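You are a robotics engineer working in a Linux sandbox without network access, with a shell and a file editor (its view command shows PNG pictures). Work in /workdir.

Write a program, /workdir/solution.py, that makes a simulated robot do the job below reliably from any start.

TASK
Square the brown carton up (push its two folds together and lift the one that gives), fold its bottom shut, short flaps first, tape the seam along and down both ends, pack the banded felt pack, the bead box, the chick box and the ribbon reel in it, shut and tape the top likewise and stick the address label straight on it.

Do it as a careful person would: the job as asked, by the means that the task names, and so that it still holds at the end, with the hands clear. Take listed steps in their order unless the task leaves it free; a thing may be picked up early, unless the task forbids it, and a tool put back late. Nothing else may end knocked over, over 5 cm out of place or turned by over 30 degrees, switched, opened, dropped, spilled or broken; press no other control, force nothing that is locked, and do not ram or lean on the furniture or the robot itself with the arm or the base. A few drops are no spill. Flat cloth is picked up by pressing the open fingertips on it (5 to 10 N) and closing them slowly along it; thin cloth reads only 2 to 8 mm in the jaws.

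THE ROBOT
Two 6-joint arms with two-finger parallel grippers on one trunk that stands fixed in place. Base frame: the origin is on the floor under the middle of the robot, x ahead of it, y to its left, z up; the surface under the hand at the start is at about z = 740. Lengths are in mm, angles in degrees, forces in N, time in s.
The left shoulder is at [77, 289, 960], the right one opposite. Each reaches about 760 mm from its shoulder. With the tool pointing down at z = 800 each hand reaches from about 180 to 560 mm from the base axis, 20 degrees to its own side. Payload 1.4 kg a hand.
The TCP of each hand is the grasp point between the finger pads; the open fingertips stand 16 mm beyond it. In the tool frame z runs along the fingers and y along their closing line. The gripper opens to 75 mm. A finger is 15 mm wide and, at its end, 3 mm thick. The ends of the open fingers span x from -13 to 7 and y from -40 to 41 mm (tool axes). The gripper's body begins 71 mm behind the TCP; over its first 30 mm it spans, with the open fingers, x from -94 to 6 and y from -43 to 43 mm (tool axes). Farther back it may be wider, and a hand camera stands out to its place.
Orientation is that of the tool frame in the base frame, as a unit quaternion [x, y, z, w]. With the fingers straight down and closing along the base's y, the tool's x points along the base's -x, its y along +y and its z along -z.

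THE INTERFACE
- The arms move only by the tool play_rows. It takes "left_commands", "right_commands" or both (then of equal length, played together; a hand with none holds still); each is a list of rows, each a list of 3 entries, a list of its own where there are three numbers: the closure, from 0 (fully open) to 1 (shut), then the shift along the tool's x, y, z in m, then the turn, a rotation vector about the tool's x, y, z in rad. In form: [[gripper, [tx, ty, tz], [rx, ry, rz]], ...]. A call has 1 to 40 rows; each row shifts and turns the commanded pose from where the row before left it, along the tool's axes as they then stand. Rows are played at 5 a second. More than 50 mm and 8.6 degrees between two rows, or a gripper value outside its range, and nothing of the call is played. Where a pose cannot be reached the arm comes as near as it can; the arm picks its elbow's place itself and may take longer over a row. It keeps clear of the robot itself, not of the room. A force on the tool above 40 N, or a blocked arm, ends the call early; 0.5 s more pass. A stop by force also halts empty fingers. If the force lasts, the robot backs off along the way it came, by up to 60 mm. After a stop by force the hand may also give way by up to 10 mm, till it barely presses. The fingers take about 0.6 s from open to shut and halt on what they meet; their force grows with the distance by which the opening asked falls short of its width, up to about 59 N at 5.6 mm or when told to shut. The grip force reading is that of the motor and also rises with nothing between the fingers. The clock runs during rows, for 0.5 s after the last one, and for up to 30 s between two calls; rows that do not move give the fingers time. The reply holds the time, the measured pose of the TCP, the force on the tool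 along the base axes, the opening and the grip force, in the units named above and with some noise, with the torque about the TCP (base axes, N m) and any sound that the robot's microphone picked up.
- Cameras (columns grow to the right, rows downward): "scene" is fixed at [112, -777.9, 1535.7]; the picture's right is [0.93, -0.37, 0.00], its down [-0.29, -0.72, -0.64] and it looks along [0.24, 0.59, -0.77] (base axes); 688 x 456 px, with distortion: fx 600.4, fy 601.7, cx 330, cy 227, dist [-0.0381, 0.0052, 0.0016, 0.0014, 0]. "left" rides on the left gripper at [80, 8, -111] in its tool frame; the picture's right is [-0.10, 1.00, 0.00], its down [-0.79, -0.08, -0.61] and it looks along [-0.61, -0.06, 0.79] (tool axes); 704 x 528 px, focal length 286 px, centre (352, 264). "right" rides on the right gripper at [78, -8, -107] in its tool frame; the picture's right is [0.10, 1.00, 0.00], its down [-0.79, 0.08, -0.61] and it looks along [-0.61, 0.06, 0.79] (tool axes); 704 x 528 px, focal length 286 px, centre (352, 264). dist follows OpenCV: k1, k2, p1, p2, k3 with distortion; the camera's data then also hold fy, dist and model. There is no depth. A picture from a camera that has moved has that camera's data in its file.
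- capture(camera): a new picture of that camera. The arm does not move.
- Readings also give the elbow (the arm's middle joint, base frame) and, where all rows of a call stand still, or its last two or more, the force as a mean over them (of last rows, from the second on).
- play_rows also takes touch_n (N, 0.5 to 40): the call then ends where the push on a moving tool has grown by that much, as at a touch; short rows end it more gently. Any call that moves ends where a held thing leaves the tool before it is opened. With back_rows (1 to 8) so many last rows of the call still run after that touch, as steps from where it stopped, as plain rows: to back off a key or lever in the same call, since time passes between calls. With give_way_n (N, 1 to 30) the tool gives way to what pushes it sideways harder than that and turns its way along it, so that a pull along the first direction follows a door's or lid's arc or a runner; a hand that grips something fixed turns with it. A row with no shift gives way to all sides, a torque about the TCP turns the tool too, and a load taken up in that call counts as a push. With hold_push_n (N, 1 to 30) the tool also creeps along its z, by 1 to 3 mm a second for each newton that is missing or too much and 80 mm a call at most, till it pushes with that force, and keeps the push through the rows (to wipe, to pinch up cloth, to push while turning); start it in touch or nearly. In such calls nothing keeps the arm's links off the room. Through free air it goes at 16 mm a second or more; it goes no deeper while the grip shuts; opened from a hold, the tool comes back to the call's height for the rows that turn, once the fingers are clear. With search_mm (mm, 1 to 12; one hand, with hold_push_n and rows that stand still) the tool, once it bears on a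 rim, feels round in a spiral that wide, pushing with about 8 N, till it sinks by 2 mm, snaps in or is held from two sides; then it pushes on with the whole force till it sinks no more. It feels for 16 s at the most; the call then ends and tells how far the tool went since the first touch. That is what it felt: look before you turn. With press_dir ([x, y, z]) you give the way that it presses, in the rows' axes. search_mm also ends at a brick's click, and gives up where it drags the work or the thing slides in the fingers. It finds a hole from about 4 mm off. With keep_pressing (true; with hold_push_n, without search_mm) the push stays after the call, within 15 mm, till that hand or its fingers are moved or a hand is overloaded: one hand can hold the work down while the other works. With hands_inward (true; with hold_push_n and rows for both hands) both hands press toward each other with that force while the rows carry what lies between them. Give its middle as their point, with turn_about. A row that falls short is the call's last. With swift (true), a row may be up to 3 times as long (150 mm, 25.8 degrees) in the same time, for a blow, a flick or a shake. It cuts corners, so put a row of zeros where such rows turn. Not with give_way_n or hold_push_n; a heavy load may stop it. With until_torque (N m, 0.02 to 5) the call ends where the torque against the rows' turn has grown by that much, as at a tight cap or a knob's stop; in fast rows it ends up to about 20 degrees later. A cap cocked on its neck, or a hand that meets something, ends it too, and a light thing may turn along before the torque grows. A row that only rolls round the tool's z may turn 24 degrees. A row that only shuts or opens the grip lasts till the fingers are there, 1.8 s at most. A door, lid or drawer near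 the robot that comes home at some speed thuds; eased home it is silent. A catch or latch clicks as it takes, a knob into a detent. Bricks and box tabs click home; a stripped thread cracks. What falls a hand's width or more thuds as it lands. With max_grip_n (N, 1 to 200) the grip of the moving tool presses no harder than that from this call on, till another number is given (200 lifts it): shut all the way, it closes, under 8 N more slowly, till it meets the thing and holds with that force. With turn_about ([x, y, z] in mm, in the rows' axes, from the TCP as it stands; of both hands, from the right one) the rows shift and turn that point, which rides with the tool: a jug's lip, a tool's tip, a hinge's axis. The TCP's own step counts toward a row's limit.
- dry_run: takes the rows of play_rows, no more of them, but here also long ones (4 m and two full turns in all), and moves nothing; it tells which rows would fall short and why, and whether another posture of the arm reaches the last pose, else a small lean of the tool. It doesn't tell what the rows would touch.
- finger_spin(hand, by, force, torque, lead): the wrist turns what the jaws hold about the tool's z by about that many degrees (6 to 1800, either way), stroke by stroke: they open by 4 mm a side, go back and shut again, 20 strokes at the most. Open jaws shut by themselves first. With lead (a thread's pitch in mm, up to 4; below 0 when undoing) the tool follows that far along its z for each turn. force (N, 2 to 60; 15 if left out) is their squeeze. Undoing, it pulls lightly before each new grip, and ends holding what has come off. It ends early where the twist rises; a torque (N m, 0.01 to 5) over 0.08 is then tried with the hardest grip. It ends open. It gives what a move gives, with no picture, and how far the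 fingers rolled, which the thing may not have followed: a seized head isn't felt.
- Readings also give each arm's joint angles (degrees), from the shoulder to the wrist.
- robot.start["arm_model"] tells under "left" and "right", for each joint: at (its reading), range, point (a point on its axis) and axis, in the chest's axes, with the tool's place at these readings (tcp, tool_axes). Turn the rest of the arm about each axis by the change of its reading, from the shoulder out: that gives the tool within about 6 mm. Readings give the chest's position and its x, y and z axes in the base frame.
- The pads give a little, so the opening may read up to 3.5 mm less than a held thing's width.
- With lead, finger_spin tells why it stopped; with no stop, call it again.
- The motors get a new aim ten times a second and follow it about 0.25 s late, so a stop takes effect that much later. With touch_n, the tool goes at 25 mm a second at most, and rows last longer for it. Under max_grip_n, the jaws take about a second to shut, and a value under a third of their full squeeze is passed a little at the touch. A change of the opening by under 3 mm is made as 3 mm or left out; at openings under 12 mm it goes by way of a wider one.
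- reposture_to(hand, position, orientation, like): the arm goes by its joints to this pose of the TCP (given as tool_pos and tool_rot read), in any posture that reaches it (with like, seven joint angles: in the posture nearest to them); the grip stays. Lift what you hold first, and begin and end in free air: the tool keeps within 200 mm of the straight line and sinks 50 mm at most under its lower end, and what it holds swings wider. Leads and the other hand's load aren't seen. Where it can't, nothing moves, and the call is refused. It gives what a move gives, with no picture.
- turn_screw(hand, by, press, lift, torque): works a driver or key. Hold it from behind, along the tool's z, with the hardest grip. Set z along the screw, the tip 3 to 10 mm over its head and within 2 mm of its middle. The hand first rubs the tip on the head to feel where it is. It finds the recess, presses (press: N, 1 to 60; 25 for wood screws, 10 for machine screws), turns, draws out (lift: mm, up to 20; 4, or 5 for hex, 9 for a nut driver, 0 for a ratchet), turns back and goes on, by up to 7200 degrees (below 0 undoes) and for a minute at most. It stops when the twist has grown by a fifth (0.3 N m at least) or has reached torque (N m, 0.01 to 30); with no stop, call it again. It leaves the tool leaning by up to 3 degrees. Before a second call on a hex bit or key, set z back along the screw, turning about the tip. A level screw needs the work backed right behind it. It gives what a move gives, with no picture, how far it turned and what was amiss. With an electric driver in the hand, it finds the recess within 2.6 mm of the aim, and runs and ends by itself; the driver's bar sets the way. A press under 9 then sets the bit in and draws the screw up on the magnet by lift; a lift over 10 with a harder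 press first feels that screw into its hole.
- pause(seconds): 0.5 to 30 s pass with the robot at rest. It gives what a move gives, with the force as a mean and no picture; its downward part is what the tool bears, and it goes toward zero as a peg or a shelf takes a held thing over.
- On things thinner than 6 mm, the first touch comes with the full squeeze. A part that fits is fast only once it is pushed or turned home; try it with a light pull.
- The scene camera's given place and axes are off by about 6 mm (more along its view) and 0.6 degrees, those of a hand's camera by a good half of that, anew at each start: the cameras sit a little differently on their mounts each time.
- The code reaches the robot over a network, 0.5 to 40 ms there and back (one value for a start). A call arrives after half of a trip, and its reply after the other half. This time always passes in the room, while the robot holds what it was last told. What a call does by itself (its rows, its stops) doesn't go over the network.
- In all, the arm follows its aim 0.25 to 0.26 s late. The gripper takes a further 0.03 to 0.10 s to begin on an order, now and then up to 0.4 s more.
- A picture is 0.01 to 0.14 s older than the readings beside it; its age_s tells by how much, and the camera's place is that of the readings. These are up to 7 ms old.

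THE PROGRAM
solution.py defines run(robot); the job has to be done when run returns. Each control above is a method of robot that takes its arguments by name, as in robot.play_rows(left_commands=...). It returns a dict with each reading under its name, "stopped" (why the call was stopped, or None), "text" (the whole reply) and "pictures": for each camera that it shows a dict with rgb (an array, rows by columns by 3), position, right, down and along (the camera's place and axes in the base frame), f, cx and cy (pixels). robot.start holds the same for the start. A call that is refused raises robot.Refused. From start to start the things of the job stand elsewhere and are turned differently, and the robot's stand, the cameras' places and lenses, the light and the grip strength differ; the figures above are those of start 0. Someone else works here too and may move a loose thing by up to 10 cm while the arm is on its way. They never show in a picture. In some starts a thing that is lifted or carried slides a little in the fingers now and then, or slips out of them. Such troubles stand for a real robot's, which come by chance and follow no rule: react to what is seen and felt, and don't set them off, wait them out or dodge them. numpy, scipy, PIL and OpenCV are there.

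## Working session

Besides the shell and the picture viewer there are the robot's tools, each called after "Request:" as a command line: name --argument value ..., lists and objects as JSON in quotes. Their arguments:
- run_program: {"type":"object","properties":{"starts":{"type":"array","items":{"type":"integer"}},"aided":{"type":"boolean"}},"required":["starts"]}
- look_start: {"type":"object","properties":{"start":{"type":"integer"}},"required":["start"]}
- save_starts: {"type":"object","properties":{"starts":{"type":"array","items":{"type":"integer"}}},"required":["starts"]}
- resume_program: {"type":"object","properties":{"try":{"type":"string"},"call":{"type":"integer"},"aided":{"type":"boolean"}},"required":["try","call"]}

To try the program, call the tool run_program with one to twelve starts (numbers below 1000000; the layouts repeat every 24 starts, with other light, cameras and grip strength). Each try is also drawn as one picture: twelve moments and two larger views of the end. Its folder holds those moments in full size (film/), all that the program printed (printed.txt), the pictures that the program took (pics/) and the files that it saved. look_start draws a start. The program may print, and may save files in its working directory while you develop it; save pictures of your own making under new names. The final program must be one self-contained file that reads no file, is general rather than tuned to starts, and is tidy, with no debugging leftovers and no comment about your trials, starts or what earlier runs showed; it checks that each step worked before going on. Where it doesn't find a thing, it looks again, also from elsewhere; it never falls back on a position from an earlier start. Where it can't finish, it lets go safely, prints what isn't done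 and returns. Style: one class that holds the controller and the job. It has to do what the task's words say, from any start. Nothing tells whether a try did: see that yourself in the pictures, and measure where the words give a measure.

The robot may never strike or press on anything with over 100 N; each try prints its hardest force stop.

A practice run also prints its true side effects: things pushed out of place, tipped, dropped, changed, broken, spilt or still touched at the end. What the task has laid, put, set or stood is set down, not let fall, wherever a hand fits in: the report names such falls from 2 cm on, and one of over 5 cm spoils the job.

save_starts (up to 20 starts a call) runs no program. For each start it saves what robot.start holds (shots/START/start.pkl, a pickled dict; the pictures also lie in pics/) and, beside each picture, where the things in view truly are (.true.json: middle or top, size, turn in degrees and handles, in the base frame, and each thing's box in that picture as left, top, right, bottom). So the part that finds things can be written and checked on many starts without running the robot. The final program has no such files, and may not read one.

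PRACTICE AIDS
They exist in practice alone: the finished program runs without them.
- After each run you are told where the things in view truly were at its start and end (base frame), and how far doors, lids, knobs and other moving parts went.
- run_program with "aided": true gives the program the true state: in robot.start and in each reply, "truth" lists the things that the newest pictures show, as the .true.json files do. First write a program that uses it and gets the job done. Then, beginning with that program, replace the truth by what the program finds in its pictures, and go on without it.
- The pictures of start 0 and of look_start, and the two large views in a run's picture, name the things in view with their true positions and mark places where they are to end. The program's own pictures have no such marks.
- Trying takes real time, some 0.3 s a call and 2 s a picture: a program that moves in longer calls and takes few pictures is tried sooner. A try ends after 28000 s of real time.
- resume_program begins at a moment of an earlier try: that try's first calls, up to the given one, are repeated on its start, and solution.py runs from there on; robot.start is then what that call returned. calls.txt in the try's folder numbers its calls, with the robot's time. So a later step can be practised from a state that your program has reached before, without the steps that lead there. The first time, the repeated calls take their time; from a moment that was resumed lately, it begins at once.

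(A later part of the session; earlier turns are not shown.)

Request:
run_program --starts '[1]' --aided true

```text
start 1: the program ran to its end; ended at 25 s after 23 calls; force stops 0; side effects: none; picture: runs/014_start1/film.png
truly, at the start (base frame, mm): brown carton middle [433.0, -105.0, 742.0], turned -90.0 degrees; banded felt pack middle [288.0, 242.0, 753.0], turned 80.0 degrees; brown carton inside top [391.0, -105.0, 818.0], turned -90.0 degrees; bead box middle [372.0, 131.0, 754.0], turned 160.0 degrees; chick box middle [629.0, 25.0, 757.0], turned 136.0 degrees; ribbon reel middle [415.0, 279.0, 752.0], turned 103.0 degrees; address label middle [588.0, 155.0, 815.0], turned -90.0 degrees; brown carton left bottom flap middle [351.0, -70.0, 748.0], turned to 0.0 degrees (shut 90.0, open 0.0); brown carton front bottom flap middle [347.0, -105.0, 742.0], turned to 0.0 degrees (shut 90.0, open 0.0); brown carton left wall middle [433.0, -70.0, 748.0], turned to 2.0 degrees (shut 90.0, open 0.0); brown carton back bottom flap middle [347.0, -255.0, 751.0], turned to 0.0 degrees (shut 90.0, open 0.0); brown carton back wall middle [433.0, -255.0, 751.0], turned to 178.0 degrees (shut 90.0, open 0.0); brown carton right bottom flap middle [351.0, -290.0, 744.0], turned to -0.0 degrees (shut 90.0, open 0.0); brown carton left top flap middle [515.0, -70.0, 748.0], turned to 0.0 degrees (shut 90.0, open 0.0); brown carton front top flap middle [519.0, -105.0, 742.0], turned to 0.0 degrees (shut 90.0, open 0.0); brown carton right wall middle [433.0, -290.0, 744.0], turned to 2.0 degrees (shut 90.0, open 0.0)
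truly, at the end (base frame, mm): banded felt pack middle [288.0, 242.0, 753.0], turned 80.0 degrees; brown carton inside top [394.0, -83.0, 818.0], turned -91.0 degrees; bead box middle [372.0, 131.0, 754.0], turned 160.0 degrees; chick box middle [629.0, 25.0, 757.0], turned 136.0 degrees; ribbon reel middle [415.0, 279.0, 752.0], turned 103.0 degrees; address label middle [588.0, 155.0, 815.0], turned -90.0 degrees; brown carton back wall middle [432.0, -234.0, 751.0], turned to 178.0 degrees (shut 90.0, open 0.0); brown carton left wall middle [437.0, -49.0, 748.0], turned to 2.0 degrees (shut 90.0, open 0.0); brown carton front bottom flap middle [349.0, -82.0, 742.0], turned to 0.0 degrees (shut 90.0, open 0.0); brown carton back bottom flap middle [346.0, -232.0, 751.0], turned to 0.0 degrees (shut 90.0, open 0.0); brown carton left bottom flap middle [354.0, -47.0, 748.0], turned to 0.0 degrees (shut 90.0, open 0.0); brown carton right wall middle [431.0, -269.0, 744.0], turned to 2.0 degrees (shut 90.0, open 0.0); brown carton right bottom flap middle [349.0, -267.0, 744.0], turned to -0.0 degrees (shut 90.0, open 0.0); brown carton back top flap middle [518.0, -236.0, 751.0], turned to 0.0 degrees (shut 90.0, open 0.0); brown carton left top flap middle [519.0, -51.0, 748.0], turned to 0.0 degrees (shut 90.0, open 0.0); brown carton front top flap middle [522.0, -86.0, 742.0], turned to 0.0 degrees (shut 90.0, open 0.0)
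truly, parts that move: brown carton left bottom flap turns from 90 (shut) to 0 (open) degrees: 0 at the start, 0 to 0 on the way, 0 at the end; brown carton front bottom flap turns from 90 (shut) to 0 (open) degrees: 0 at the start, 0 to 0 on the way, 0 at the end; brown carton left wall turns from 90 (shut) to 0 (open) degrees: 2 at the start, 2 to 2 on the way, 2 at the end; brown carton back bottom flap turns from 90 (shut) to 0 (open) degrees: 0 at the start, 0 to 0 on the way, 0 at the end; brown carton back wall turns from 90 (shut) to 0 (open) degrees: 178 at the start, 178 to 178 on the way, 178 at the end; brown carton right bottom flap turns from 90 (shut) to 0 (open) degrees: -0 at the start, -0 to -0 on the way, -0 at the end; brown carton left top flap turns from 90 (shut) to 0 (open) degrees: 0 at the start, 0 to 0 on the way, 0 at the end; brown carton front top flap turns from 90 (shut) to 0 (open) degrees: 0 at the start, 0 to 0 on the way, 0 at the end
```

```bash
cd /workdir; d=$(./last.sh); cat $d/log.txt;  python3 tile.py t 3 1.6 $d/a0.png:200,120,500,330 $d/a1.png:200,120,500,330 $d/a4.png:200,120,500,330 $d/a2.png:200,120,500,330 $d/a3.png:200,120,500,330 $d/a5.png:200,120,500,330
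```

```text
   3.4 above L p[430 28 783] e[0.1 1.3 5.2] 0.5° F[0 -1 0] w0.0 R p[430 -384 783] e[0.9 0.5 4.1] 0.4° F[-1 0 1] w0.0 
   4.6 table L p[428 29 772] e[-1.7 2.1 34.0] 0.6° F[1 0 0] w0.0 stopped in row 4 (
[431.3 19.2 758.9]
   7.6 table R p[430 -385 756] e[0.4 -0.1 17.2] 0.4° F[1 0 0] w0.0 stopped in row 12 
[433.4 -377.2 742.2]
   8.3  R p[429 -384 757] e[-0.7 -1.7 -5.6] 0.6° F[-0 1 0] w0.0 
err 5.609467062750355
   9.0  R p[430 -383 762] e[0.4 -0.6 -4.9] 0.6° F[-0 0 0] w0.0 
err 0.4696598171764208
  10.2 F0 L p[425 24 766] e[-1.4 2.2 3.1] 0.4° F[-0 0 0] w0.0 R p[428 -377 763] e[-1.3 -2.2 -3.4] 0.7° F[0 -0 -0] w0.0 
   tips [428.4 15.2 753.0] [431.6 -369.3 749.2] 2.0 0.7         lw:2 rw:2 | [433 -105 742] yaw -90.0 tilt 0
  11.3 F2 L p[425 17 768] e[-1.9 3.0 0.1] 0.8° F[0 -0 0] w0.0 R p[429 -370 764] e[1.6 -5.1 -0.3] 1.1° F[1 -1 2] w0.0 
   tips [428.1 7.3 754.7] [432.5 -361.7 750.3] 0.9 1.2         lw:2 rw:2 | [433 -100 742] yaw -90.0 tilt 0
  12.4 F4 L p[425 11 772] e[-1.6 5.0 -0.2] 1.0° F[-0 -0 1] w0.0 R p[426 -358 764] e[0.6 -3.7 -2.5] 1.2° F[2 -1 -0] w0.0 
   tips [428.2 0.8 759.3] [429.3 -349.9 750.8] 1.2 3.3         lw:2 rw:2 | [435 -89 742] yaw -91.0 tilt 0
  14.3 F10 L p[422 -14 784] e[-3.5 4.3 -3.3] 1.5° F[0 0 0] w0.0 R p[422 -328 776] e[2.8 -2.2 0.4] 0.9° F[-0 0 -0] w0.0 
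   tips [424.3 -25.2 771.7] [424.7 -318.1 763.5] 6.3 10.1         lw:2 rw:2 | [436 -84 742] yaw -91.0 tilt 0
  15.3 up14 L p[422 -14 784] e[-3.5 4.3 -3.3] 1.5° F[-0 -0 0] w0.0 R p[418 -326 780] e[-0.7 -0.2 -3.5] 0.7° F[3 -0 -1] w0.0 
   tips [424.3 -25.2 771.7] [421.2 -316.0 767.7] 6.3 10.7         lw:2 rw:2 | [436 -84 742] yaw -91.0 tilt 0
  16.2 up22 L p[422 -14 784] e[-3.5 4.3 -3.3] 1.5° F[-0 0 1] w0.0 R p[417 -326 787] e[-2.1 -0.4 -4.6] 0.9° F[-0 0 -0] w0.0 
   tips [424.3 -25.2 771.7] [420.0 -316.3 774.7] 6.3 10.9         lw:2 rw:2 | [436 -84 742] yaw -91.0 tilt 0
  17.9 F16 L p[420 -40 801] e[-1.1 1.8 -1.6] 0.9° F[2 -1 -1] w0.0 R p[416 -300 801] e[2.3 -1.0 -1.9] 0.8° F[-0 -0 0] w0.0 
   tips [422.4 -51.7 790.4] [418.3 -288.7 789.3] 12.4 16.7         lw:2 rw:2 | [436 -84 742] yaw -91.0 tilt 0
  19.6 F22 L p[414 -59 814] e[-1.5 3.7 -5.0] 1.3° F[1 -0 0] w0.0 R p[411 -275 814] e[3.5 -1.6 -1.0] 0.8° F[1 -0 0] w0.0 
   tips [415.5 -72.3 804.7] [413.5 -262.9 803.8] 17.8 23.3         lw:2 rw:2 | [436 -84 742] yaw -91.0 tilt 0
  21.3 F28 L p[405 -81 831] e[-1.7 2.0 -5.7] 1.4° F[0 -0 -1] w0.0 R p[405 -251 828] e[2.2 -1.6 -1.6] 0.7° F[-2 1 0] w0.0 
   tips [406.6 -94.7 822.4] [406.9 -238.5 818.1] 23.3 29.7         lw:2 rw:2 | [436 -84 742] yaw -91.0 tilt 0
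  23.0 F33 L p[400 -95 847] e[0.8 2.6 -4.4] 1.0° F[-2 0 0] w0.0 R p[402 -233 839] e[2.4 -0.8 -2.4] 0.8° F[0 0 -0] w0.0 
   tips [400.5 -109.9 839.5] [403.6 -218.9 830.4] 28.5 35.1         lw:2 rw:2 | [436 -84 742] yaw -91.0 tilt 0
  24.2 up32 L p[398 -96 847] e[-1.0 1.6 -4.6] 1.0° F[0 -0 0] w0.0 R p[401 -233 847] e[-0.1 -0.9 -5.2] 0.9° F[-0 0 -0] w0.0 
   tips [398.6 -110.9 839.3] [402.0 -219.2 838.0] 28.5 35.7         lw:2 rw:2 | [436 -84 742] yaw -91.0 tilt 0
  25.3 up45 L p[398 -96 847] e[-1.0 1.6 -4.6] 1.0° F[0 0 -0] w0.0 R p[402 -232 860] e[0.5 -0.2 -5.1] 1.1° F[0 1 -0] w0.0 
   tips [398.6 -110.9 839.3] [403.7 -218.7 851.6] 28.5 35.9         lw:2 rw:2 | [436 -84 742] yaw -91.0 tilt 0
```

View /workdir/v/t.png

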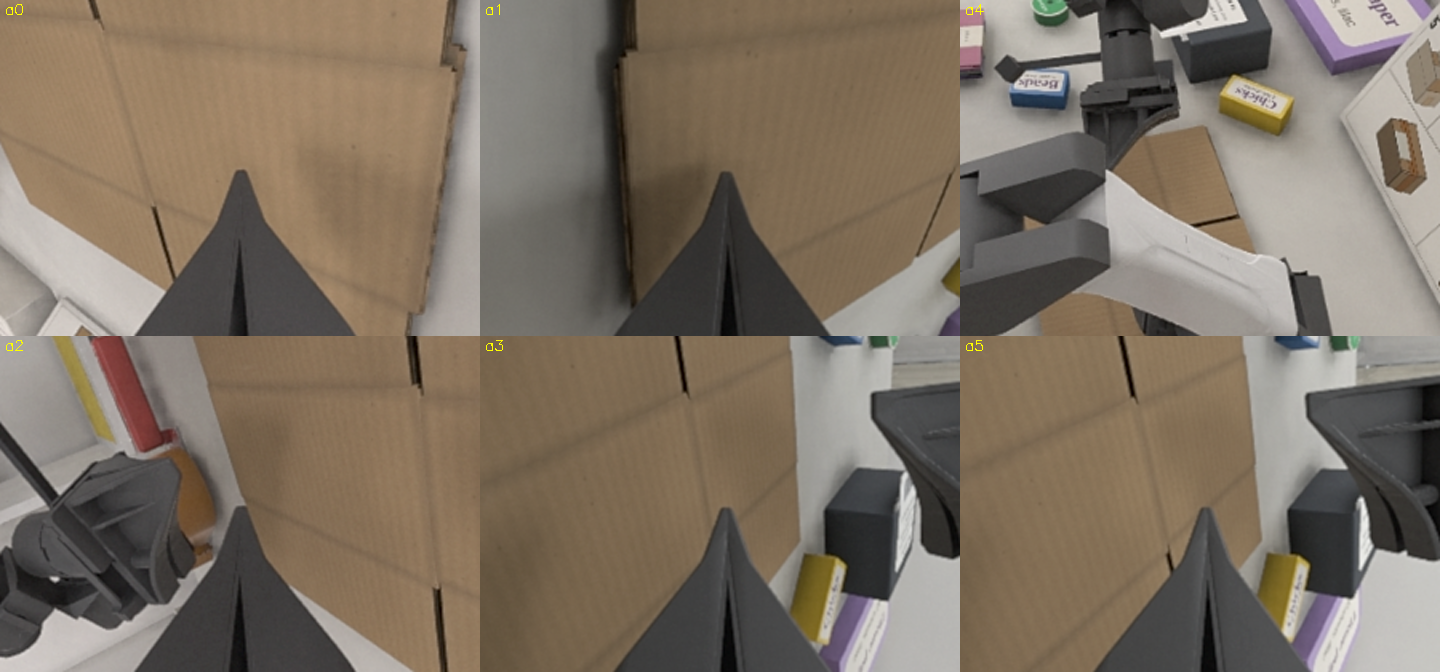

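```bash
cd /workdir; python3 - <<'E'
s=open('solution.py').read()
s=s.replace("""    for h in SIDE:
        g.by(h,(0,0,-40),mm=3,touch_n=3,tag='table'); print(f1(tip(g,h))); z[h]=tip(g,h)[2]-740
""","""    g.move(left=at(L-12*e-Z*14,RL),right=at(Rr+12*e-Z*10,RR),mm=6,tag='table')
    for h in SIDE: print(f1(tip(g,h))); z[h]=tip(g,h)[2]-740
    g.go('left',at(L-8*e+Z*(z['left']-4),RL))
""")
open('solution.py','w').write(s)
E
python3 fake.py 1 2>&1 | grep -E "!!|Error|reach" | cut -c1-150
```

```text
(no output)
```

Request:
run_program --starts '[1]' --aided true

```text
start 1: the program ran to its end; ended at 24 s after 24 calls; force stops 0; side effects: post carton right is still touched; post carton is still touched; post carton left top is still touched; picture: runs/015_start1/film.png
truly, at the start (base frame, mm): brown carton middle [433.0, -105.0, 742.0], turned -90.0 degrees; banded felt pack middle [288.0, 242.0, 753.0], turned 80.0 degrees; brown carton inside top [391.0, -105.0, 818.0], turned -90.0 degrees; bead box middle [372.0, 131.0, 754.0], turned 160.0 degrees; chick box middle [629.0, 25.0, 757.0], turned 136.0 degrees; ribbon reel middle [415.0, 279.0, 752.0], turned 103.0 degrees; address label middle [588.0, 155.0, 815.0], turned -90.0 degrees; brown carton left bottom flap middle [351.0, -70.0, 748.0], turned to 0.0 degrees (shut 90.0, open 0.0); brown carton front bottom flap middle [347.0, -105.0, 742.0], turned to 0.0 degrees (shut 90.0, open 0.0); brown carton left wall middle [433.0, -70.0, 748.0], turned to 2.0 degrees (shut 90.0, open 0.0); brown carton back bottom flap middle [347.0, -255.0, 751.0], turned to 0.0 degrees (shut 90.0, open 0.0); brown carton back wall middle [433.0, -255.0, 751.0], turned to 178.0 degrees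 (shut 90.0, open 0.0); brown carton right bottom flap middle [351.0, -290.0, 744.0], turned to -0.0 degrees (shut 90.0, open 0.0); brown carton left top flap middle [515.0, -70.0, 748.0], turned to 0.0 degrees (shut 90.0, open 0.0); brown carton front top flap middle [519.0, -105.0, 742.0], turned to 0.0 degrees (shut 90.0, open 0.0); brown carton right wall middle [433.0, -290.0, 744.0], turned to 2.0 degrees (shut 90.0, open 0.0)
truly, at the end (base frame, mm): brown carton middle [431.0, -112.0, 745.0], turned -92.0 degrees; banded felt pack middle [288.0, 242.0, 753.0], turned 80.0 degrees; brown carton inside top [389.0, -113.0, 821.0], turned -92.0 degrees; bead box middle [372.0, 131.0, 754.0], turned 160.0 degrees; chick box middle [629.0, 25.0, 757.0], turned 136.0 degrees; ribbon reel middle [415.0, 279.0, 752.0], turned 103.0 degrees; address label middle [588.0, 155.0, 815.0], turned -90.0 degrees; brown carton left wall middle [435.0, -21.0, 822.0], turned to 75.8 degrees (shut 90.0, open 0.0); brown carton right wall middle [426.0, -244.0, 816.0], turned to 75.8 degrees (shut 90.0, open 0.0); brown carton left top flap middle [518.0, -24.0, 822.0], turned to 0.0 degrees (shut 90.0, open 0.0); brown carton left bottom flap middle [353.0, -18.0, 822.0], turned to 0.0 degrees (shut 90.0, open 0.0); brown carton right bottom flap middle [344.0, -241.0, 815.0], turned to -0.0 degrees (shut 90.0, open 0.0); brown carton right top flap middle [509.0, -248.0, 815.0], turned to -0.0 degrees (shut 90.0, open 0.0); brown carton back wall middle [430.0, -153.0, 893.0], turned to 104.2 degrees (shut 90.0, open 0.0); brown carton front top flap middle [518.0, -116.0, 745.0], turned to 0.0 degrees (shut 90.0, open 0.0); brown carton back bottom flap middle [344.0, -149.0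, 893.0], turned to -0.0 degrees (shut 90.0, open 0.0)
truly, parts that move: brown carton left bottom flap turns from 90 (shut) to 0 (open) degrees: 0 at the start, 0 to 0 on the way, 0 at the end; brown carton front bottom flap turns from 90 (shut) to 0 (open) degrees: 0 at the start, 0 to 0.1 on the way, 0.1 at the end; brown carton left wall turns from 90 (shut) to 0 (open) degrees: 2 at the start, 2 to 75.8 on the way, 75.8 at the end; brown carton back bottom flap turns from 90 (shut) to 0 (open) degrees: 0 at the start, 0 to 0 on the way, -0 at the end; brown carton back wall turns from 90 (shut) to 0 (open) degrees: 178 at the start, 104.2 to 178 on the way, 104.2 at the end; brown carton right bottom flap turns from 90 (shut) to 0 (open) degrees: -0 at the start, -0 to -0 on the way, -0 at the end; brown carton left top flap turns from 90 (shut) to 0 (open) degrees: 0 at the start, 0 to 0 on the way, 0 at the end; brown carton front top flap turns from 90 (shut) to 0 (open) degrees: 0 at the start, 0 to 0 on the way, 0 at the end
```

```bash
cd /workdir; d=$(./last.sh); cat $d/log.txt;  python3 tile.py t 3 1.6 $d/a0.png:200,120,500,330 $d/a1.png:200,120,500,330 $d/a4.png:200,120,500,330 $d/a2.png:200,120,500,330 $d/a3.png:200,120,500,330 $d/a5.png:200,120,500,330
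```

```text
   3.4 above L p[430 28 783] e[0.1 1.3 5.2] 0.5° F[0 -1 0] w0.0 R p[430 -384 783] e[0.9 0.5 4.1] 0.4° F[-1 0 1] w0.0 
   5.3 table L p[430 28 747] e[-0.4 1.0 8.2] 0.2° F[-1 1 3] w0.0 R p[431 -385 755] e[2.2 -0.6 11.4] 0.4° F[-0 -0 4] w0.0 
[432.6 18.0 734.2]
[435.3 -377.6 741.4]
   6.0  L p[432 24 750] e[2.0 1.6 6.6] 0.3° F[-1 1 0] w0.0 
   6.7  R p[428 -382 757] e[-0.8 0.4 -4.1] 0.7° F[-0 1 1] w0.0 
err 4.15657774279839
   7.4  R p[429 -382 760] e[-0.1 0.2 -4.3] 0.4° F[2 -0 -1] w0.0 
err 1.009354852032743
   8.1  R p[429 -382 761] e[-0.5 0.3 -4.2] 0.5° F[1 0 -0] w0.0 
err 0.0912261997676751
   9.0 F0 L p[431 23 747] e[4.2 0.7 8.8] 1.3° F[-1 1 3] w0.0 R p[428 -376 763] e[-1.3 -1.5 -2.8] 0.4° F[0 -1 -0] w0.0 
   tips [433.8 13.5 734.4] [431.6 -368.4 748.7] 0.4 0.4         lw:2 rw:2 | [433 -105 742] yaw -90.0 tilt 0
  10.2 F2 L p[431 18 748] e[4.4 4.3 5.1] 0.7° F[2 1 1] w0.0 R p[428 -369 762] e[0.6 -4.7 -1.1] 0.9° F[1 0 -0] w0.0 
   tips [434.4 8.5 735.3] [431.4 -361.2 748.7] 0.3 1.3         lw:2 rw:2 | [434 -100 742] yaw -90.0 tilt 0
  11.3 F4 L p[431 17 748] e[4.1 11.6 0.6] 2.1° F[1 4 1] w0.0 R p[428 -368 762] e[3.3 -13.5 -3.5] 3.0° F[2 -4 -0] w0.0 
   tips [434.2 7.5 735.5] [432.1 -360.0 748.8] 0.3 1.4         lw:2 rw:2 | [434 -100 742] yaw -90.0 tilt 0
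  13.2 F10 L p[430 16 748] e[4.5 34.8 -14.7] 7.3° F[-2 10 1] w0.0 R p[428 -367 764] e[9.1 -41.7 -11.0] 9.3° F[-1 -9 0] w0.0 
   tips [433.2 6.3 735.3] [431.5 -359.2 750.2] 0.5 1.7         lw:2 rw:2 | [434 -100 742] yaw -90.0 tilt 0
  14.2 up14 L p[431 16 749] e[4.8 34.6 -13.9] 7.3° F[-2 10 2] w0.0 R p[428 -367 767] e[8.5 -41.4 -16.4] 9.2° F[-1 -10 -1] w0.0 
   tips [433.6 6.1 736.1] [431.2 -359.0 753.0] 0.5 1.7         lw:3 rw:3 | [434 -100 742] yaw -90.0 tilt 0
  15.1 up22 L p[431 16 749] e[4.8 34.6 -13.9] 7.3° F[-2 10 2] w0.0 R p[426 -367 776] e[7.1 -40.9 -15.5] 9.0° F[0 -9 -0] w0.0 
   tips [433.6 6.1 736.1] [430.0 -358.6 761.9] 0.5 1.9         lw:3 rw:3 | [433 -100 745] yaw -91.0 tilt 1
  16.8 F16 L p[430 15 750] e[8.3 56.5 -29.2] 12.3° F[-1 16 2] w0.0 R p[427 -364 781] e[13.3 -65.6 -20.6] 15.0° F[0 -15 1] w0.0 
   tips [433.5 4.8 737.0] [430.1 -356.0 767.8] 1.1 2.6         lw:9 rw:9 | [433 -100 742] yaw -91.0 tilt 0
  18.5 F22 L p[431 12 751] e[14.2 76.0 -45.1] 17.6° F[1 21 2] w0.0 R p[426 -362 783] e[18.2 -89.2 -31.5] 21.2° F[-0 -21 1] w0.0 
   tips [433.7 2.4 738.2] [429.5 -354.2 769.5] 1.5 2.8         lw:9 rw:9 | [433 -100 742] yaw -91.0 tilt 0
  20.4 F28 L p[430 10 751] e[21.5 94.1 -62.5] 23.0° F[-2 29 1] w0.0 R p[426 -361 787] e[22.9 -110.7 -41.8] 27.3° F[2 -27 3] w0.0 
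   tips [433.2 0.3 738.6] [429.2 -352.2 773.0] 1.9 3.3         lw:11 rw:11 | [433 -100 742] yaw -91.0 tilt 0
  21.9 F33 L p[431 10 752] e[29.9 108.8 -76.7] 27.5° F[2 31 2] w0.0 R p[425 -358 793] e[25.6 -126.6 -47.8] 32.1° F[0 -31 5] w0.0 
   tips [433.7 -0.4 739.5] [428.5 -349.9 779.3] 2.2 3.8         lw:13 rw:13 | [433 -100 742] yaw -91.0 tilt 0
  23.2 up32 L p[431 10 752] e[29.9 108.9 -76.7] 27.5° F[2 32 -1] w0.0 R p[424 -354 809] e[23.0 -121.7 -41.8] 30.8° F[-1 -32 9] w0.0 
   tips [433.7 -0.3 739.5] [426.8 -345.0 795.8] 2.3 5.0         lw:20 rw:20 | [433 -100 742] yaw -91.0 tilt 0
  24.3 up45 L p[433 6 753] e[31.8 105.1 -76.0] 26.9° F[1 22 1] w0.0 R p[420 -289 889] e[18.2 -57.3 24.8] 11.8° F[2 -17 21] w0.0 
   tips [435.8 -4.3 740.4] [423.3 -277.0 879.5] 3.2 26.1         lw:66 rw:66 | [433 -105 743] yaw -92.0 tilt 1
```

View /workdir/v/t.png

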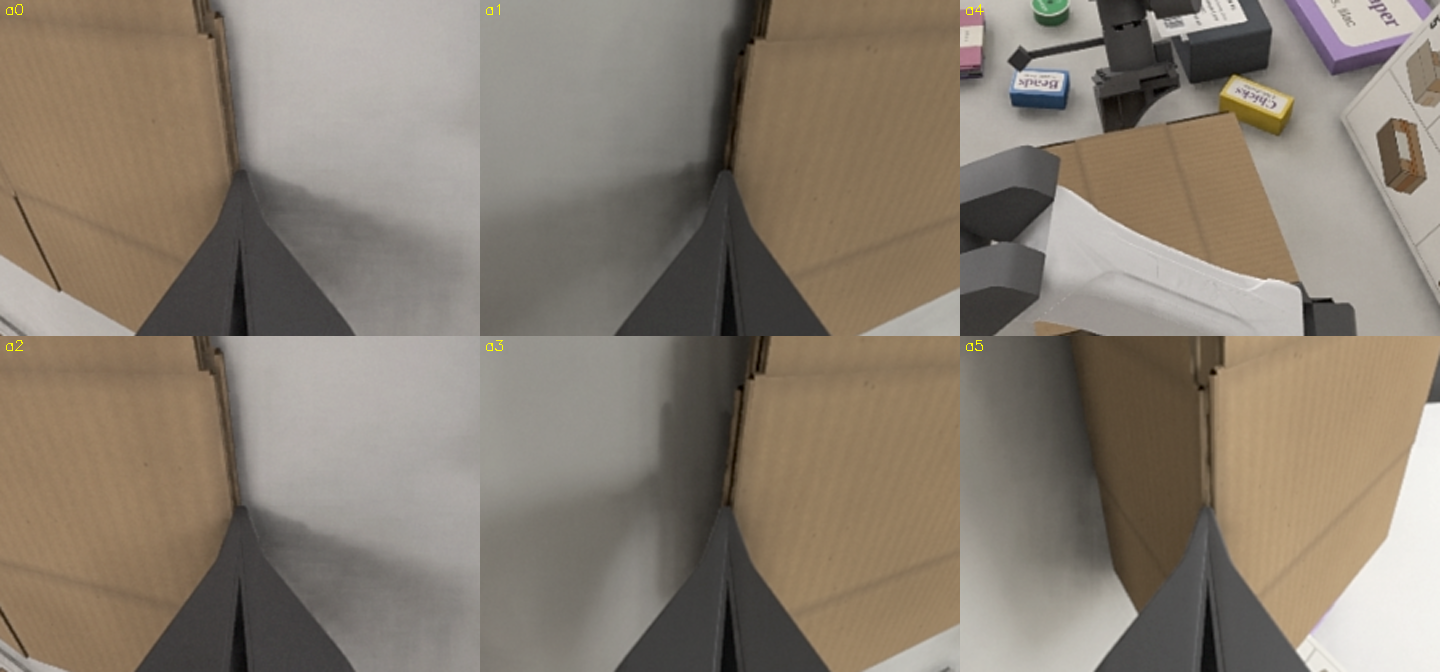

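```bash
cd /workdir
cat > exp.py <<'E'
from lib import *
def square(g,back=(90,),FMAX=18):
    t=g.truth['brown carton']; c=A(*t['centre']); c[2]=740; e=rot(Z,t['yaw'])@X; n=np.cross(Z,e)
    RL=frame(-Z+e*.75,-n)
    RR=frame(-Z-e*.55+.05*n,-n)
    L=c-110*e; Rr=c+260*e
    jgo(g,left=[at(L-12*e+Z*60,RL,g=1),at(L-12*e+Z*25,RL)],right=[at(Rr+12*e+Z*50,RR,g=1),at(Rr+12*e+Z*25,RR)],tag='above')
    z={}
    g.move(left=at(L-12*e-Z*14,RL),right=at(Rr+12*e-Z*10,RR),mm=6,tag='table')
    for h in SIDE: z[h]=tip(g,h)[2]-740
    g.go('left',at(L-8*e+Z*(z['left']-4),RL))
    dz=4
    for i in range(5):
        g.go('right',at(Rr+10*e+Z*(z['right']+6+dz),RR))
        err=740+z['right']+6.5-tip(g,'right')[2]
        if abs(err)<.7: break
        dz+=err*.8
    def pose(F,th,extra=0):
        P=c+(110+150*np.cos(np.radians(th)))*e+Z*(150*np.sin(np.radians(th))+1+extra); d=unit(P-L)
        k=np.clip((th-30)/60,0,1.3)
        return (loaded('left',at(L-3*e+Z*z['left'],frame(-Z+e*(.75+.5*k)+.15*k*n,-n)),F*e*d@e*e-Z*2),loaded('right',at(P+2*e+Z*z['right'],frame(-Z-e*.55+(.05+.45*k)*n,-n)),-F*d))
    def hold(seq,tag):
        w=[pose(*s) for s in seq]
        g.move(left=[a for a,b in w],right=[b for a,b in w],mm=8,deg=2.5,tag=tag)
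        print('   tips',f1(tip(g,'left')),f1(tip(g,'right')),g.carton())
    hold([(0,2,dz),(2,2),(4,2),(10,2),(FMAX,2),(FMAX,5),(FMAX,9)],'push')
    hold([(14,13),(9,20),(6,30),(4,45),(4,60)],'lift')
    for th in back:
        hold([(4,a) for a in range(70,th+1,10)],'th%d'%th); g.snap('scene'); print(g.carton())
        P=g.cmd['right'][0]; g.by('right',45*e+30*Z,mm=10); g.robot.pause(seconds=1); g.snap('scene','rel%d'%th); print('released',g.carton())
        if th!=back[-1]:
            a=g.truth['brown carton left wall']['now']; hold([(0,a,6),(2,a)],'again')
    return c,e,n
E
cat > solution.py <<'E'
import sys; sys.path.insert(0,'/workdir')
from lib import *
from exp import *
def run(robot):
    g=Rig(robot,CAL1)
    square(g,(90,100,110))
    robot.pause(seconds=10); g.snap('scene','end'); print(g.carton())
E
python3 fake.py 1 2>&1 | grep -E "!!|Error|reach" | cut -c1-150
```

```text
(no output)
```

Request:
run_program --starts '[1]' --aided true

```text
start 1: the program ran to its end; ended at 69 s after 29 calls; force stops 0; side effects: none; picture: runs/016_start1/film.png
truly, at the start (base frame, mm): brown carton middle [433.0, -105.0, 742.0], turned -90.0 degrees; banded felt pack middle [288.0, 242.0, 753.0], turned 80.0 degrees; brown carton inside top [391.0, -105.0, 818.0], turned -90.0 degrees; bead box middle [372.0, 131.0, 754.0], turned 160.0 degrees; chick box middle [629.0, 25.0, 757.0], turned 136.0 degrees; ribbon reel middle [415.0, 279.0, 752.0], turned 103.0 degrees; address label middle [588.0, 155.0, 815.0], turned -90.0 degrees; brown carton left bottom flap middle [351.0, -70.0, 748.0], turned to 0.0 degrees (shut 90.0, open 0.0); brown carton front bottom flap middle [347.0, -105.0, 742.0], turned to 0.0 degrees (shut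 90.0, open 0.0); brown carton left wall middle [433.0, -70.0, 748.0], turned to 2.0 degrees (shut 90.0, open 0.0); brown carton back bottom flap middle [347.0, -255.0, 751.0], turned to 0.0 degrees (shut 90.0, open 0.0); brown carton back wall middle [433.0, -255.0, 751.0], turned to 178.0 degrees (shut 90.0, open 0.0); brown carton right bottom flap middle [351.0, -290.0, 744.0], turned to -0.0 degrees (shut 90.0, open 0.0); brown carton left top flap middle [515.0, -70.0, 748.0], turned to 0.0 degrees (shut 90.0, open 0.0); brown carton front top flap middle [519.0, -105.0, 742.0], turned to 0.0 degrees (shut 90.0, open 0.0); brown carton right wall middle [433.0, -290.0, 744.0], turned to 2.0 degrees (shut 90.0, open 0.0)
truly, at the end (base frame, mm): brown carton middle [435.0, -93.0, 742.0], turned -93.0 degrees; banded felt pack middle [288.0, 242.0, 753.0], turned 80.0 degrees; brown carton inside top [393.0, -91.0, 818.0], turned -93.0 degrees; bead box middle [372.0, 131.0, 754.0], turned 160.0 degrees; chick box middle [629.0, 25.0, 757.0], turned 136.0 degrees; ribbon reel middle [415.0, 279.0, 752.0], turned 103.0 degrees; address label middle [588.0, 155.0, 815.0], turned -90.0 degrees; brown carton left wall middle [436.0, -58.0, 748.0], turned to 2.0 degrees (shut 90.0, open 0.0); brown carton left top flap middle [519.0, -62.0, 748.0], turned to 0.0 degrees (shut 90.0, open 0.0); brown carton left bottom flap middle [354.0, -54.0, 748.0], turned to 0.0 degrees (shut 90.0, open 0.0); brown carton front top flap middle [521.0, -98.0, 742.0], turned to 0.0 degrees (shut 90.0, open 0.0); brown carton front bottom flap middle [348.0, -89.0, 742.0], turned to 0.0 degrees (shut 90.0, open 0.0); brown carton back wall middle [427.0, -243.0, 751.0], turned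 to 178.0 degrees (shut 90.0, open 0.0); brown carton back bottom flap middle [341.0, -239.0, 751.0], turned to 0.1 degrees (shut 90.0, open 0.0); brown carton right wall middle [425.0, -278.0, 744.0], turned to 2.0 degrees (shut 90.0, open 0.0); brown carton right bottom flap middle [343.0, -274.0, 744.0], turned to -0.0 degrees (shut 90.0, open 0.0)
truly, parts that move: brown carton left bottom flap turns from 90 (shut) to 0 (open) degrees: 0 at the start, 0 to 0 on the way, 0 at the end; brown carton front bottom flap turns from 90 (shut) to 0 (open) degrees: 0 at the start, 0 to 0 on the way, 0 at the end; brown carton left wall turns from 90 (shut) to 0 (open) degrees: 2 at the start, 2 to 4 on the way, 2 at the end; brown carton back bottom flap turns from 90 (shut) to 0 (open) degrees: 0 at the start, 0 to 0.1 on the way, 0.1 at the end; brown carton back wall turns from 90 (shut) to 0 (open) degrees: 178 at the start, 176 to 178 on the way, 178 at the end; brown carton right bottom flap turns from 90 (shut) to 0 (open) degrees: -0 at the start, -0 to -0 on the way, -0 at the end; brown carton left top flap turns from 90 (shut) to 0 (open) degrees: 0 at the start, 0 to 0 on the way, 0 at the end; brown carton front top flap turns from 90 (shut) to 0 (open) degrees: 0 at the start, 0 to 0 on the way, 0 at the end
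```

```bash
cd /workdir; d=$(./last.sh); cat $d/log.txt | cut -c1-170;  python3 tile.py t 2 1 $d/rel90.png $d/end.png
```

```text
   3.4 above L p[431 28 783] e[0.5 1.3 5.4] 0.6° F[-0 -1 0] w0.0 R p[430 -384 783] e[0.7 0.8 4.2] 0.5° F[-1 0 1] w0.0 
   5.3 table L p[430 27 748] e[-0.2 0.6 8.9] 0.2° F[-1 1 3] w0.0 R p[431 -384 755] e[1.5 0.2 11.4] 0.2° F[-0 -0 4] w0.0 
   6.0  L p[431 24 750] e[1.3 1.2 6.0] 0.5° F[-0 0 0] w0.0 
   6.7  R p[427 -381 759] e[-2.5 1.3 -6.7] 1.1° F[0 0 -1] w0.0 
   7.4  R p[430 -383 764] e[0.5 -0.6 -3.7] 0.2° F[-2 0 -1] w0.0 
   8.1  R p[430 -383 764] e[0.6 0.1 -1.9] 0.3° F[1 0 0] w0.0 
   8.8  R p[430 -383 764] e[0.6 -0.7 -0.5] 0.1° F[-2 0 1] w0.0 
   9.6  R p[430 -383 764] e[0.4 0.1 1.0] 0.2° F[1 0 0] w0.0 
  13.7 push L p[437 63 746] e[23.1 -37.7 40.1] 10.8° F[1 -3 9] w0.0 R p[415 -326 787] e[3.8 -36.2 -17.3] 7.9° F[1 -8 -0] w0.0 
   tips [440.1 55.0 732.4] [417.5 -315.9 774.6]         lw:4 rw:4 | [432 -59 748] yaw -93.0 tilt 3
  18.0 lift L p[443 40 746] e[17.7 3.0 17.2] 3.7° F[-1 1 3] w0.0 R p[420 -285 882] e[-0.3 -1.2 -2.4] 0.4° F[1 -1 0] w0.0 
   tips [447.9 29.6 734.6] [426.1 -277.4 869.5]         lw:2 rw:2 | [435 -80 742] yaw -93.0 tilt 0
  20.9 th90 L p[443 36 745] e[17.4 1.4 16.4] 3.4° F[1 4 4] w0.0 R p[415 -213 898] e[0.8 -1.1 -1.5] 0.4° F[2 -1 0] w0.0 
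   tips [448.3 24.7 734.8] [423.7 -205.8 886.4]         lw:2 rw:2 | [435 -84 742] yaw -93.0 tilt 0
        lw:2 rw:2 | [435 -84 742] yaw -93.0 tilt 0
  22.7  R p[414 -257 928] e[-0.3 -0.1 -2.2] 0.4° F[0 0 -0] w0.0 
released         lw:2 rw:2 | [435 -84 742] yaw -93.0 tilt 0
  30.4 again L p[439 27 748] e[12.7 -3.8 13.1] 3.0° F[2 1 3] w0.0 R p[430 -365 767] e[3.2 -0.7 3.6] 0.9° F[0 -0 1] w0.0 
   tips [442.3 17.7 734.9] [434.1 -357.1 753.6]         lw:2 rw:2 | [435 -92 742] yaw -93.0 tilt 0
  37.6 th100 L p[437 31 744] e[11.4 -3.3 15.9] 2.9° F[-1 2 5] w0.0 R p[412 -187 897] e[-0.9 0.1 1.5] 0.6° F[1 -1 -0] w0.0 
   tips [442.3 18.9 734.7] [420.8 -179.7 885.7]         lw:2 rw:2 | [435 -92 742] yaw -93.0 tilt 0
        lw:2 rw:2 | [435 -92 742] yaw -93.0 tilt 0
  39.3  R p[412 -231 923] e[-0.3 1.2 -2.6] 0.3° F[0 0 -1] w0.0 
released         lw:2 rw:2 | [435 -92 742] yaw -93.0 tilt 0
  47.1 again L p[438 26 747] e[11.6 -4.4 12.2] 2.9° F[-1 -0 3] w0.0 R p[427 -366 765] e[0.1 -1.8 1.2] 0.2° F[-2 1 -0] w0.0 
   tips [441.2 17.1 734.0] [430.9 -358.1 751.2]         lw:2 rw:2 | [435 -93 742] yaw -93.0 tilt 0
  55.1 th110 L p[435 29 744] e[9.8 -4.2 15.6] 2.6° F[1 1 4] w0.0 R p[411 -162 890] e[0.1 0.6 2.3] 0.6° F[-0 0 0] w0.0 
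   tips [440.7 17.2 734.6] [420.8 -155.1 878.5]         lw:2 rw:2 | [435 -93 742] yaw -93.0 tilt 0
        lw:2 rw:2 | [435 -93 742] yaw -93.0 tilt 0
  56.8  R p[409 -206 915] e[-1.9 0.9 -2.3] 0.2° F[-1 1 -1] w0.0 
released         lw:2 rw:2 | [435 -93 742] yaw -93.0 tilt 0
        lw:2 rw:2 | [435 -93 742] yaw -93.0 tilt 0
```

View /workdir/v/t.png

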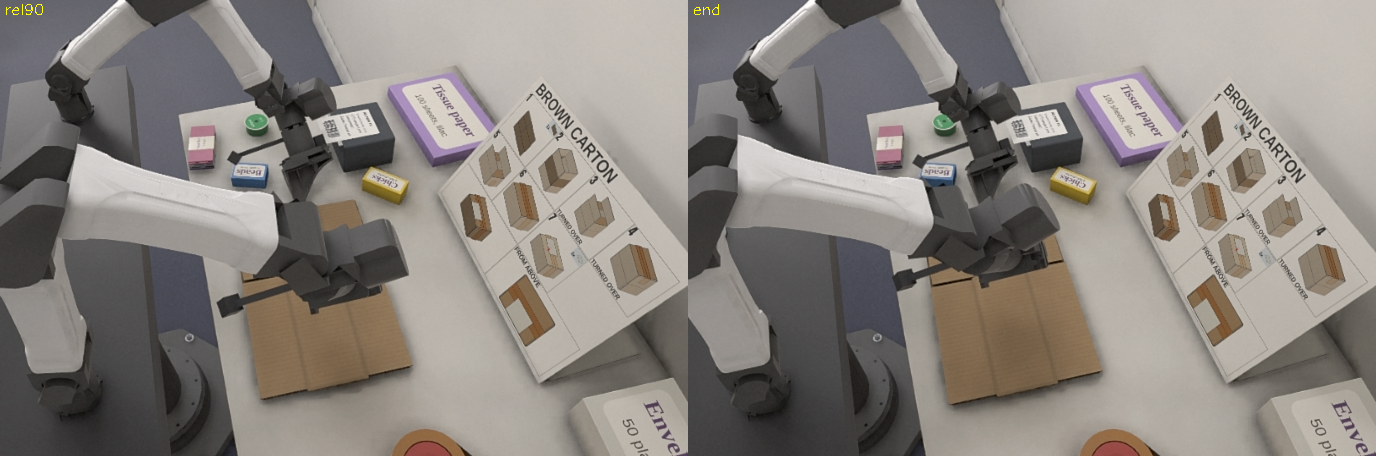

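```bash
cd /workdir; sed -i 's/F\*e\*d@e\*e-Z\*2/F*(d@e)*e-Z*2/' exp.py
cat > solution.py <<'E'
import sys; sys.path.insert(0,'/workdir')
from lib import *
def run(robot):
    g=Rig(robot,None); g.verbose=False; rng=np.random.default_rng(1); out=[]
    for k in range(45):
        w={}
        for h,s in SIDE.items():
            q0=ik(h,*g.cmd[h])[0]
            while True:
                if k%9==0: q,m=ik(h,A(rng.uniform(250,420),s*rng.uniform(170,330),rng.uniform(900,980)),down(rng.uniform(-50,50),rng.uniform(0,30),rng.uniform(-20,20)))
                else: q=q0+rng.uniform(-1,1,6)*(3 if k%9<5 else 1.2); m=min((q-LO).min(),(HI-q).min())
                if m>3 and fk(h,q)[0][2]>870: break
            w[h]=[fk(h,q)]
        prev={h:(ik(h,*g.cmd[h])[0],g.q(h)) for h in SIDE}
        jgo(g,**w)
        q1={h:g.q(h) for h in SIDE}
        if k%3==0: g.r=robot.pause(seconds=.6)
        for h in SIDE: out.append((h,k,*prev[h],ik(h,*g.cmd[h])[0],q1[h],g.q(h)))
    pickle.dump(out,open('fr.pk','wb'))
E
python3 fake.py 1 2>&1 | grep -E "!!|Error|reach" | cut -c1-150
cat > fr.py <<'E'
import sys,pickle,numpy as np
np.set_printoptions(precision=2,suppress=True,linewidth=200)
for d in sys.argv[1:]:
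  o=pickle.load(open(d+'/fr.pk','rb'))
  for h in('left','right'):
    r=[x for x in o if x[0]==h]; qp=np.array([x[3] for x in r]); qc=np.array([x[4] for x in r]); q=np.array([x[5] for x in r]); q2=np.array([x[6] for x in r])
    print(d,h,'creep',np.abs(q2-q).max(0))
    for j in range(6):
        mv=q[:,j]-qp[:,j]; e=qc[:,j]-q[:,j]; up=mv>.15; dn=mv<-.15; st=np.abs(mv)<.03
        print(j,'up %.2f±%.2f dn %.2f±%.2f'%(e[up].mean(),e[up].std(),e[dn].mean(),e[dn].std()),'stuck range',np.array([e[st].min(),e[st].max()]) if st.any() else '',up.sum(),dn.sum(),st.sum())
E
```

```text
(no output)
```

Request:
run_program --starts '[1,2]' --aided true

```text
start 1: the program ran to its end; ended at 61 s after 60 calls; force stops 0; side effects: none; picture: runs/017_start1/film.png
truly, at the start (base frame, mm): brown carton middle [433.0, -105.0, 742.0], turned -90.0 degrees; banded felt pack middle [288.0, 242.0, 753.0], turned 80.0 degrees; brown carton inside top [391.0, -105.0, 818.0], turned -90.0 degrees; bead box middle [372.0, 131.0, 754.0], turned 160.0 degrees; chick box middle [629.0, 25.0, 757.0], turned 136.0 degrees; ribbon reel middle [415.0, 279.0, 752.0], turned 103.0 degrees; address label middle [588.0, 155.0, 815.0], turned -90.0 degrees; brown carton left bottom flap middle [351.0, -70.0, 748.0], turned to 0.0 degrees (shut 90.0, open 0.0); brown carton front bottom flap middle [347.0, -105.0, 742.0], turned to 0.0 degrees (shut 90.0, open 0.0); brown carton left wall middle [433.0, -70.0, 748.0], turned to 2.0 degrees (shut 90.0, open 0.0); brown carton back bottom flap middle [347.0, -255.0, 751.0], turned to 0.0 degrees (shut 90.0, open 0.0); brown carton back wall middle [433.0, -255.0, 751.0], turned to 178.0 degrees (shut 90.0, open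 0.0); brown carton right bottom flap middle [351.0, -290.0, 744.0], turned to -0.0 degrees (shut 90.0, open 0.0); brown carton left top flap middle [515.0, -70.0, 748.0], turned to 0.0 degrees (shut 90.0, open 0.0); brown carton front top flap middle [519.0, -105.0, 742.0], turned to 0.0 degrees (shut 90.0, open 0.0); brown carton right wall middle [433.0, -290.0, 744.0], turned to 2.0 degrees (shut 90.0, open 0.0)
truly, at the end (base frame, mm): brown carton middle [433.0, -105.0, 742.0], turned -90.0 degrees; banded felt pack middle [288.0, 242.0, 753.0], turned 80.0 degrees; brown carton inside top [391.0, -105.0, 818.0], turned -90.0 degrees; bead box middle [372.0, 131.0, 754.0], turned 160.0 degrees; chick box middle [629.0, 25.0, 757.0], turned 136.0 degrees; ribbon reel middle [415.0, 279.0, 752.0], turned 103.0 degrees; address label middle [588.0, 155.0, 815.0], turned -90.0 degrees; brown carton back bottom flap middle [347.0, -255.0, 751.0], turned to 0.0 degrees (shut 90.0, open 0.0); brown carton right bottom flap middle [351.0, -290.0, 744.0], turned to -0.0 degrees (shut 90.0, open 0.0); brown carton front bottom flap middle [347.0, -105.0, 742.0], turned to 0.0 degrees (shut 90.0, open 0.0); brown carton back wall middle [433.0, -255.0, 751.0], turned to 178.0 degrees (shut 90.0, open 0.0); brown carton right wall middle [433.0, -290.0, 744.0], turned to 2.0 degrees (shut 90.0, open 0.0); brown carton left bottom flap middle [351.0, -70.0, 748.0], turned to 0.0 degrees (shut 90.0, open 0.0); brown carton left wall middle [433.0, -70.0, 748.0], turned to 2.0 degrees (shut 90.0, open 0.0); brown carton back top flap middle [519.0, -255.0, 751.0], turned to 0.0 degrees (shut 90.0, open 0.0); brown carton right top flap middle [515.0, -290.0, 744.0], turned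 to -0.0 degrees (shut 90.0, open 0.0)
truly, parts that move: brown carton left bottom flap turns from 90 (shut) to 0 (open) degrees: 0 at the start, 0 to 0 on the way, 0 at the end; brown carton front bottom flap turns from 90 (shut) to 0 (open) degrees: 0 at the start, 0 to 0 on the way, 0 at the end; brown carton left wall turns from 90 (shut) to 0 (open) degrees: 2 at the start, 2 to 2 on the way, 2 at the end; brown carton back bottom flap turns from 90 (shut) to 0 (open) degrees: 0 at the start, 0 to 0 on the way, 0 at the end; brown carton back wall turns from 90 (shut) to 0 (open) degrees: 178 at the start, 178 to 178 on the way, 178 at the end; brown carton right bottom flap turns from 90 (shut) to 0 (open) degrees: -0 at the start, -0 to -0 on the way, -0 at the end; brown carton left top flap turns from 90 (shut) to 0 (open) degrees: 0 at the start, 0 to 0 on the way, 0 at the end; brown carton front top flap turns from 90 (shut) to 0 (open) degrees: 0 at the start, 0 to 0 on the way, 0 at the end

start 2: the program ran to its end; ended at 62 s after 60 calls; force stops 0; side effects: none; picture: runs/017_start2/film.png
truly, at the start (base frame, mm): brown carton middle [355.0, -129.0, 742.0], turned -76.0 degrees; banded felt pack middle [403.0, 106.0, 753.0], turned -8.0 degrees; brown carton inside top [314.0, -139.0, 818.0], turned -76.0 degrees; bead box middle [389.0, 236.0, 754.0], turned -91.0 degrees; chick box middle [563.0, -53.0, 757.0], turned -10.0 degrees; ribbon reel middle [288.0, 113.0, 752.0], turned 78.0 degrees; address label middle [555.0, 149.0, 815.0], turned -106.0 degrees; brown carton left bottom flap middle [267.0, -115.0, 748.0], turned to 0.0 degrees (shut 90.0, open 0.0); brown carton left wall middle [347.0,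 -95.0, 748.0], turned to 2.0 degrees (shut 90.0, open 0.0); brown carton front bottom flap middle [271.0, -150.0, 742.0], turned to 0.0 degrees (shut 90.0, open 0.0); brown carton left top flap middle [427.0, -76.0, 748.0], turned to 0.0 degrees (shut 90.0, open 0.0); brown carton front top flap middle [439.0, -109.0, 742.0], turned to 0.0 degrees (shut 90.0, open 0.0); brown carton back bottom flap middle [307.0, -296.0, 751.0], turned to 0.0 degrees (shut 90.0, open 0.0); brown carton back wall middle [391.0, -275.0, 751.0], turned to 178.0 degrees (shut 90.0, open 0.0); label feeder middle [580.0, 141.0, 777.0], turned -106.0 degrees; brown carton right bottom flap middle [319.0, -329.0, 744.0], turned to -0.0 degrees (shut 90.0, open 0.0)
truly, at the end (base frame, mm): brown carton middle [355.0, -129.0, 742.0], turned -76.0 degrees; banded felt pack middle [403.0, 106.0, 753.0], turned -8.0 degrees; brown carton inside top [314.0, -139.0, 818.0], turned -76.0 degrees; bead box middle [389.0, 236.0, 754.0], turned -91.0 degrees; chick box middle [563.0, -53.0, 757.0], turned -10.0 degrees; ribbon reel middle [288.0, 113.0, 752.0], turned 78.0 degrees; address label middle [555.0, 149.0, 815.0], turned -106.0 degrees; brown carton back bottom flap middle [307.0, -296.0, 751.0], turned to 0.0 degrees (shut 90.0, open 0.0); brown carton front bottom flap middle [271.0, -150.0, 742.0], turned to 0.0 degrees (shut 90.0, open 0.0); brown carton right bottom flap middle [319.0, -329.0, 744.0], turned to -0.0 degrees (shut 90.0, open 0.0); brown carton left bottom flap middle [267.0, -115.0, 748.0], turned to 0.0 degrees (shut 90.0, open 0.0); brown carton back wall middle [391.0, -275.0, 751.0], turned to 178.0 degrees (shut 90.0, open 0.0); brown carton right wall middle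 [399.0, -309.0, 744.0], turned to 2.0 degrees (shut 90.0, open 0.0); brown carton left wall middle [347.0, -95.0, 748.0], turned to 2.0 degrees (shut 90.0, open 0.0); brown carton back top flap middle [475.0, -254.0, 751.0], turned to 0.0 degrees (shut 90.0, open 0.0); brown carton front top flap middle [439.0, -109.0, 742.0], turned to 0.0 degrees (shut 90.0, open 0.0)
truly, parts that move: brown carton left bottom flap turns from 90 (shut) to 0 (open) degrees: 0 at the start, 0 to 0 on the way, 0 at the end; brown carton left wall turns from 90 (shut) to 0 (open) degrees: 2 at the start, 2 to 2 on the way, 2 at the end; brown carton front bottom flap turns from 90 (shut) to 0 (open) degrees: 0 at the start, 0 to 0 on the way, 0 at the end; brown carton left top flap turns from 90 (shut) to 0 (open) degrees: 0 at the start, 0 to 0 on the way, 0 at the end; brown carton front top flap turns from 90 (shut) to 0 (open) degrees: 0 at the start, 0 to 0 on the way, 0 at the end; brown carton back bottom flap turns from 90 (shut) to 0 (open) degrees: 0 at the start, 0 to 0 on the way, 0 at the end; brown carton back wall turns from 90 (shut) to 0 (open) degrees: 178 at the start, 178 to 178 on the way, 178 at the end; brown carton right bottom flap turns from 90 (shut) to 0 (open) degrees: -0 at the start, -0 to -0 on the way, -0 at the end
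```

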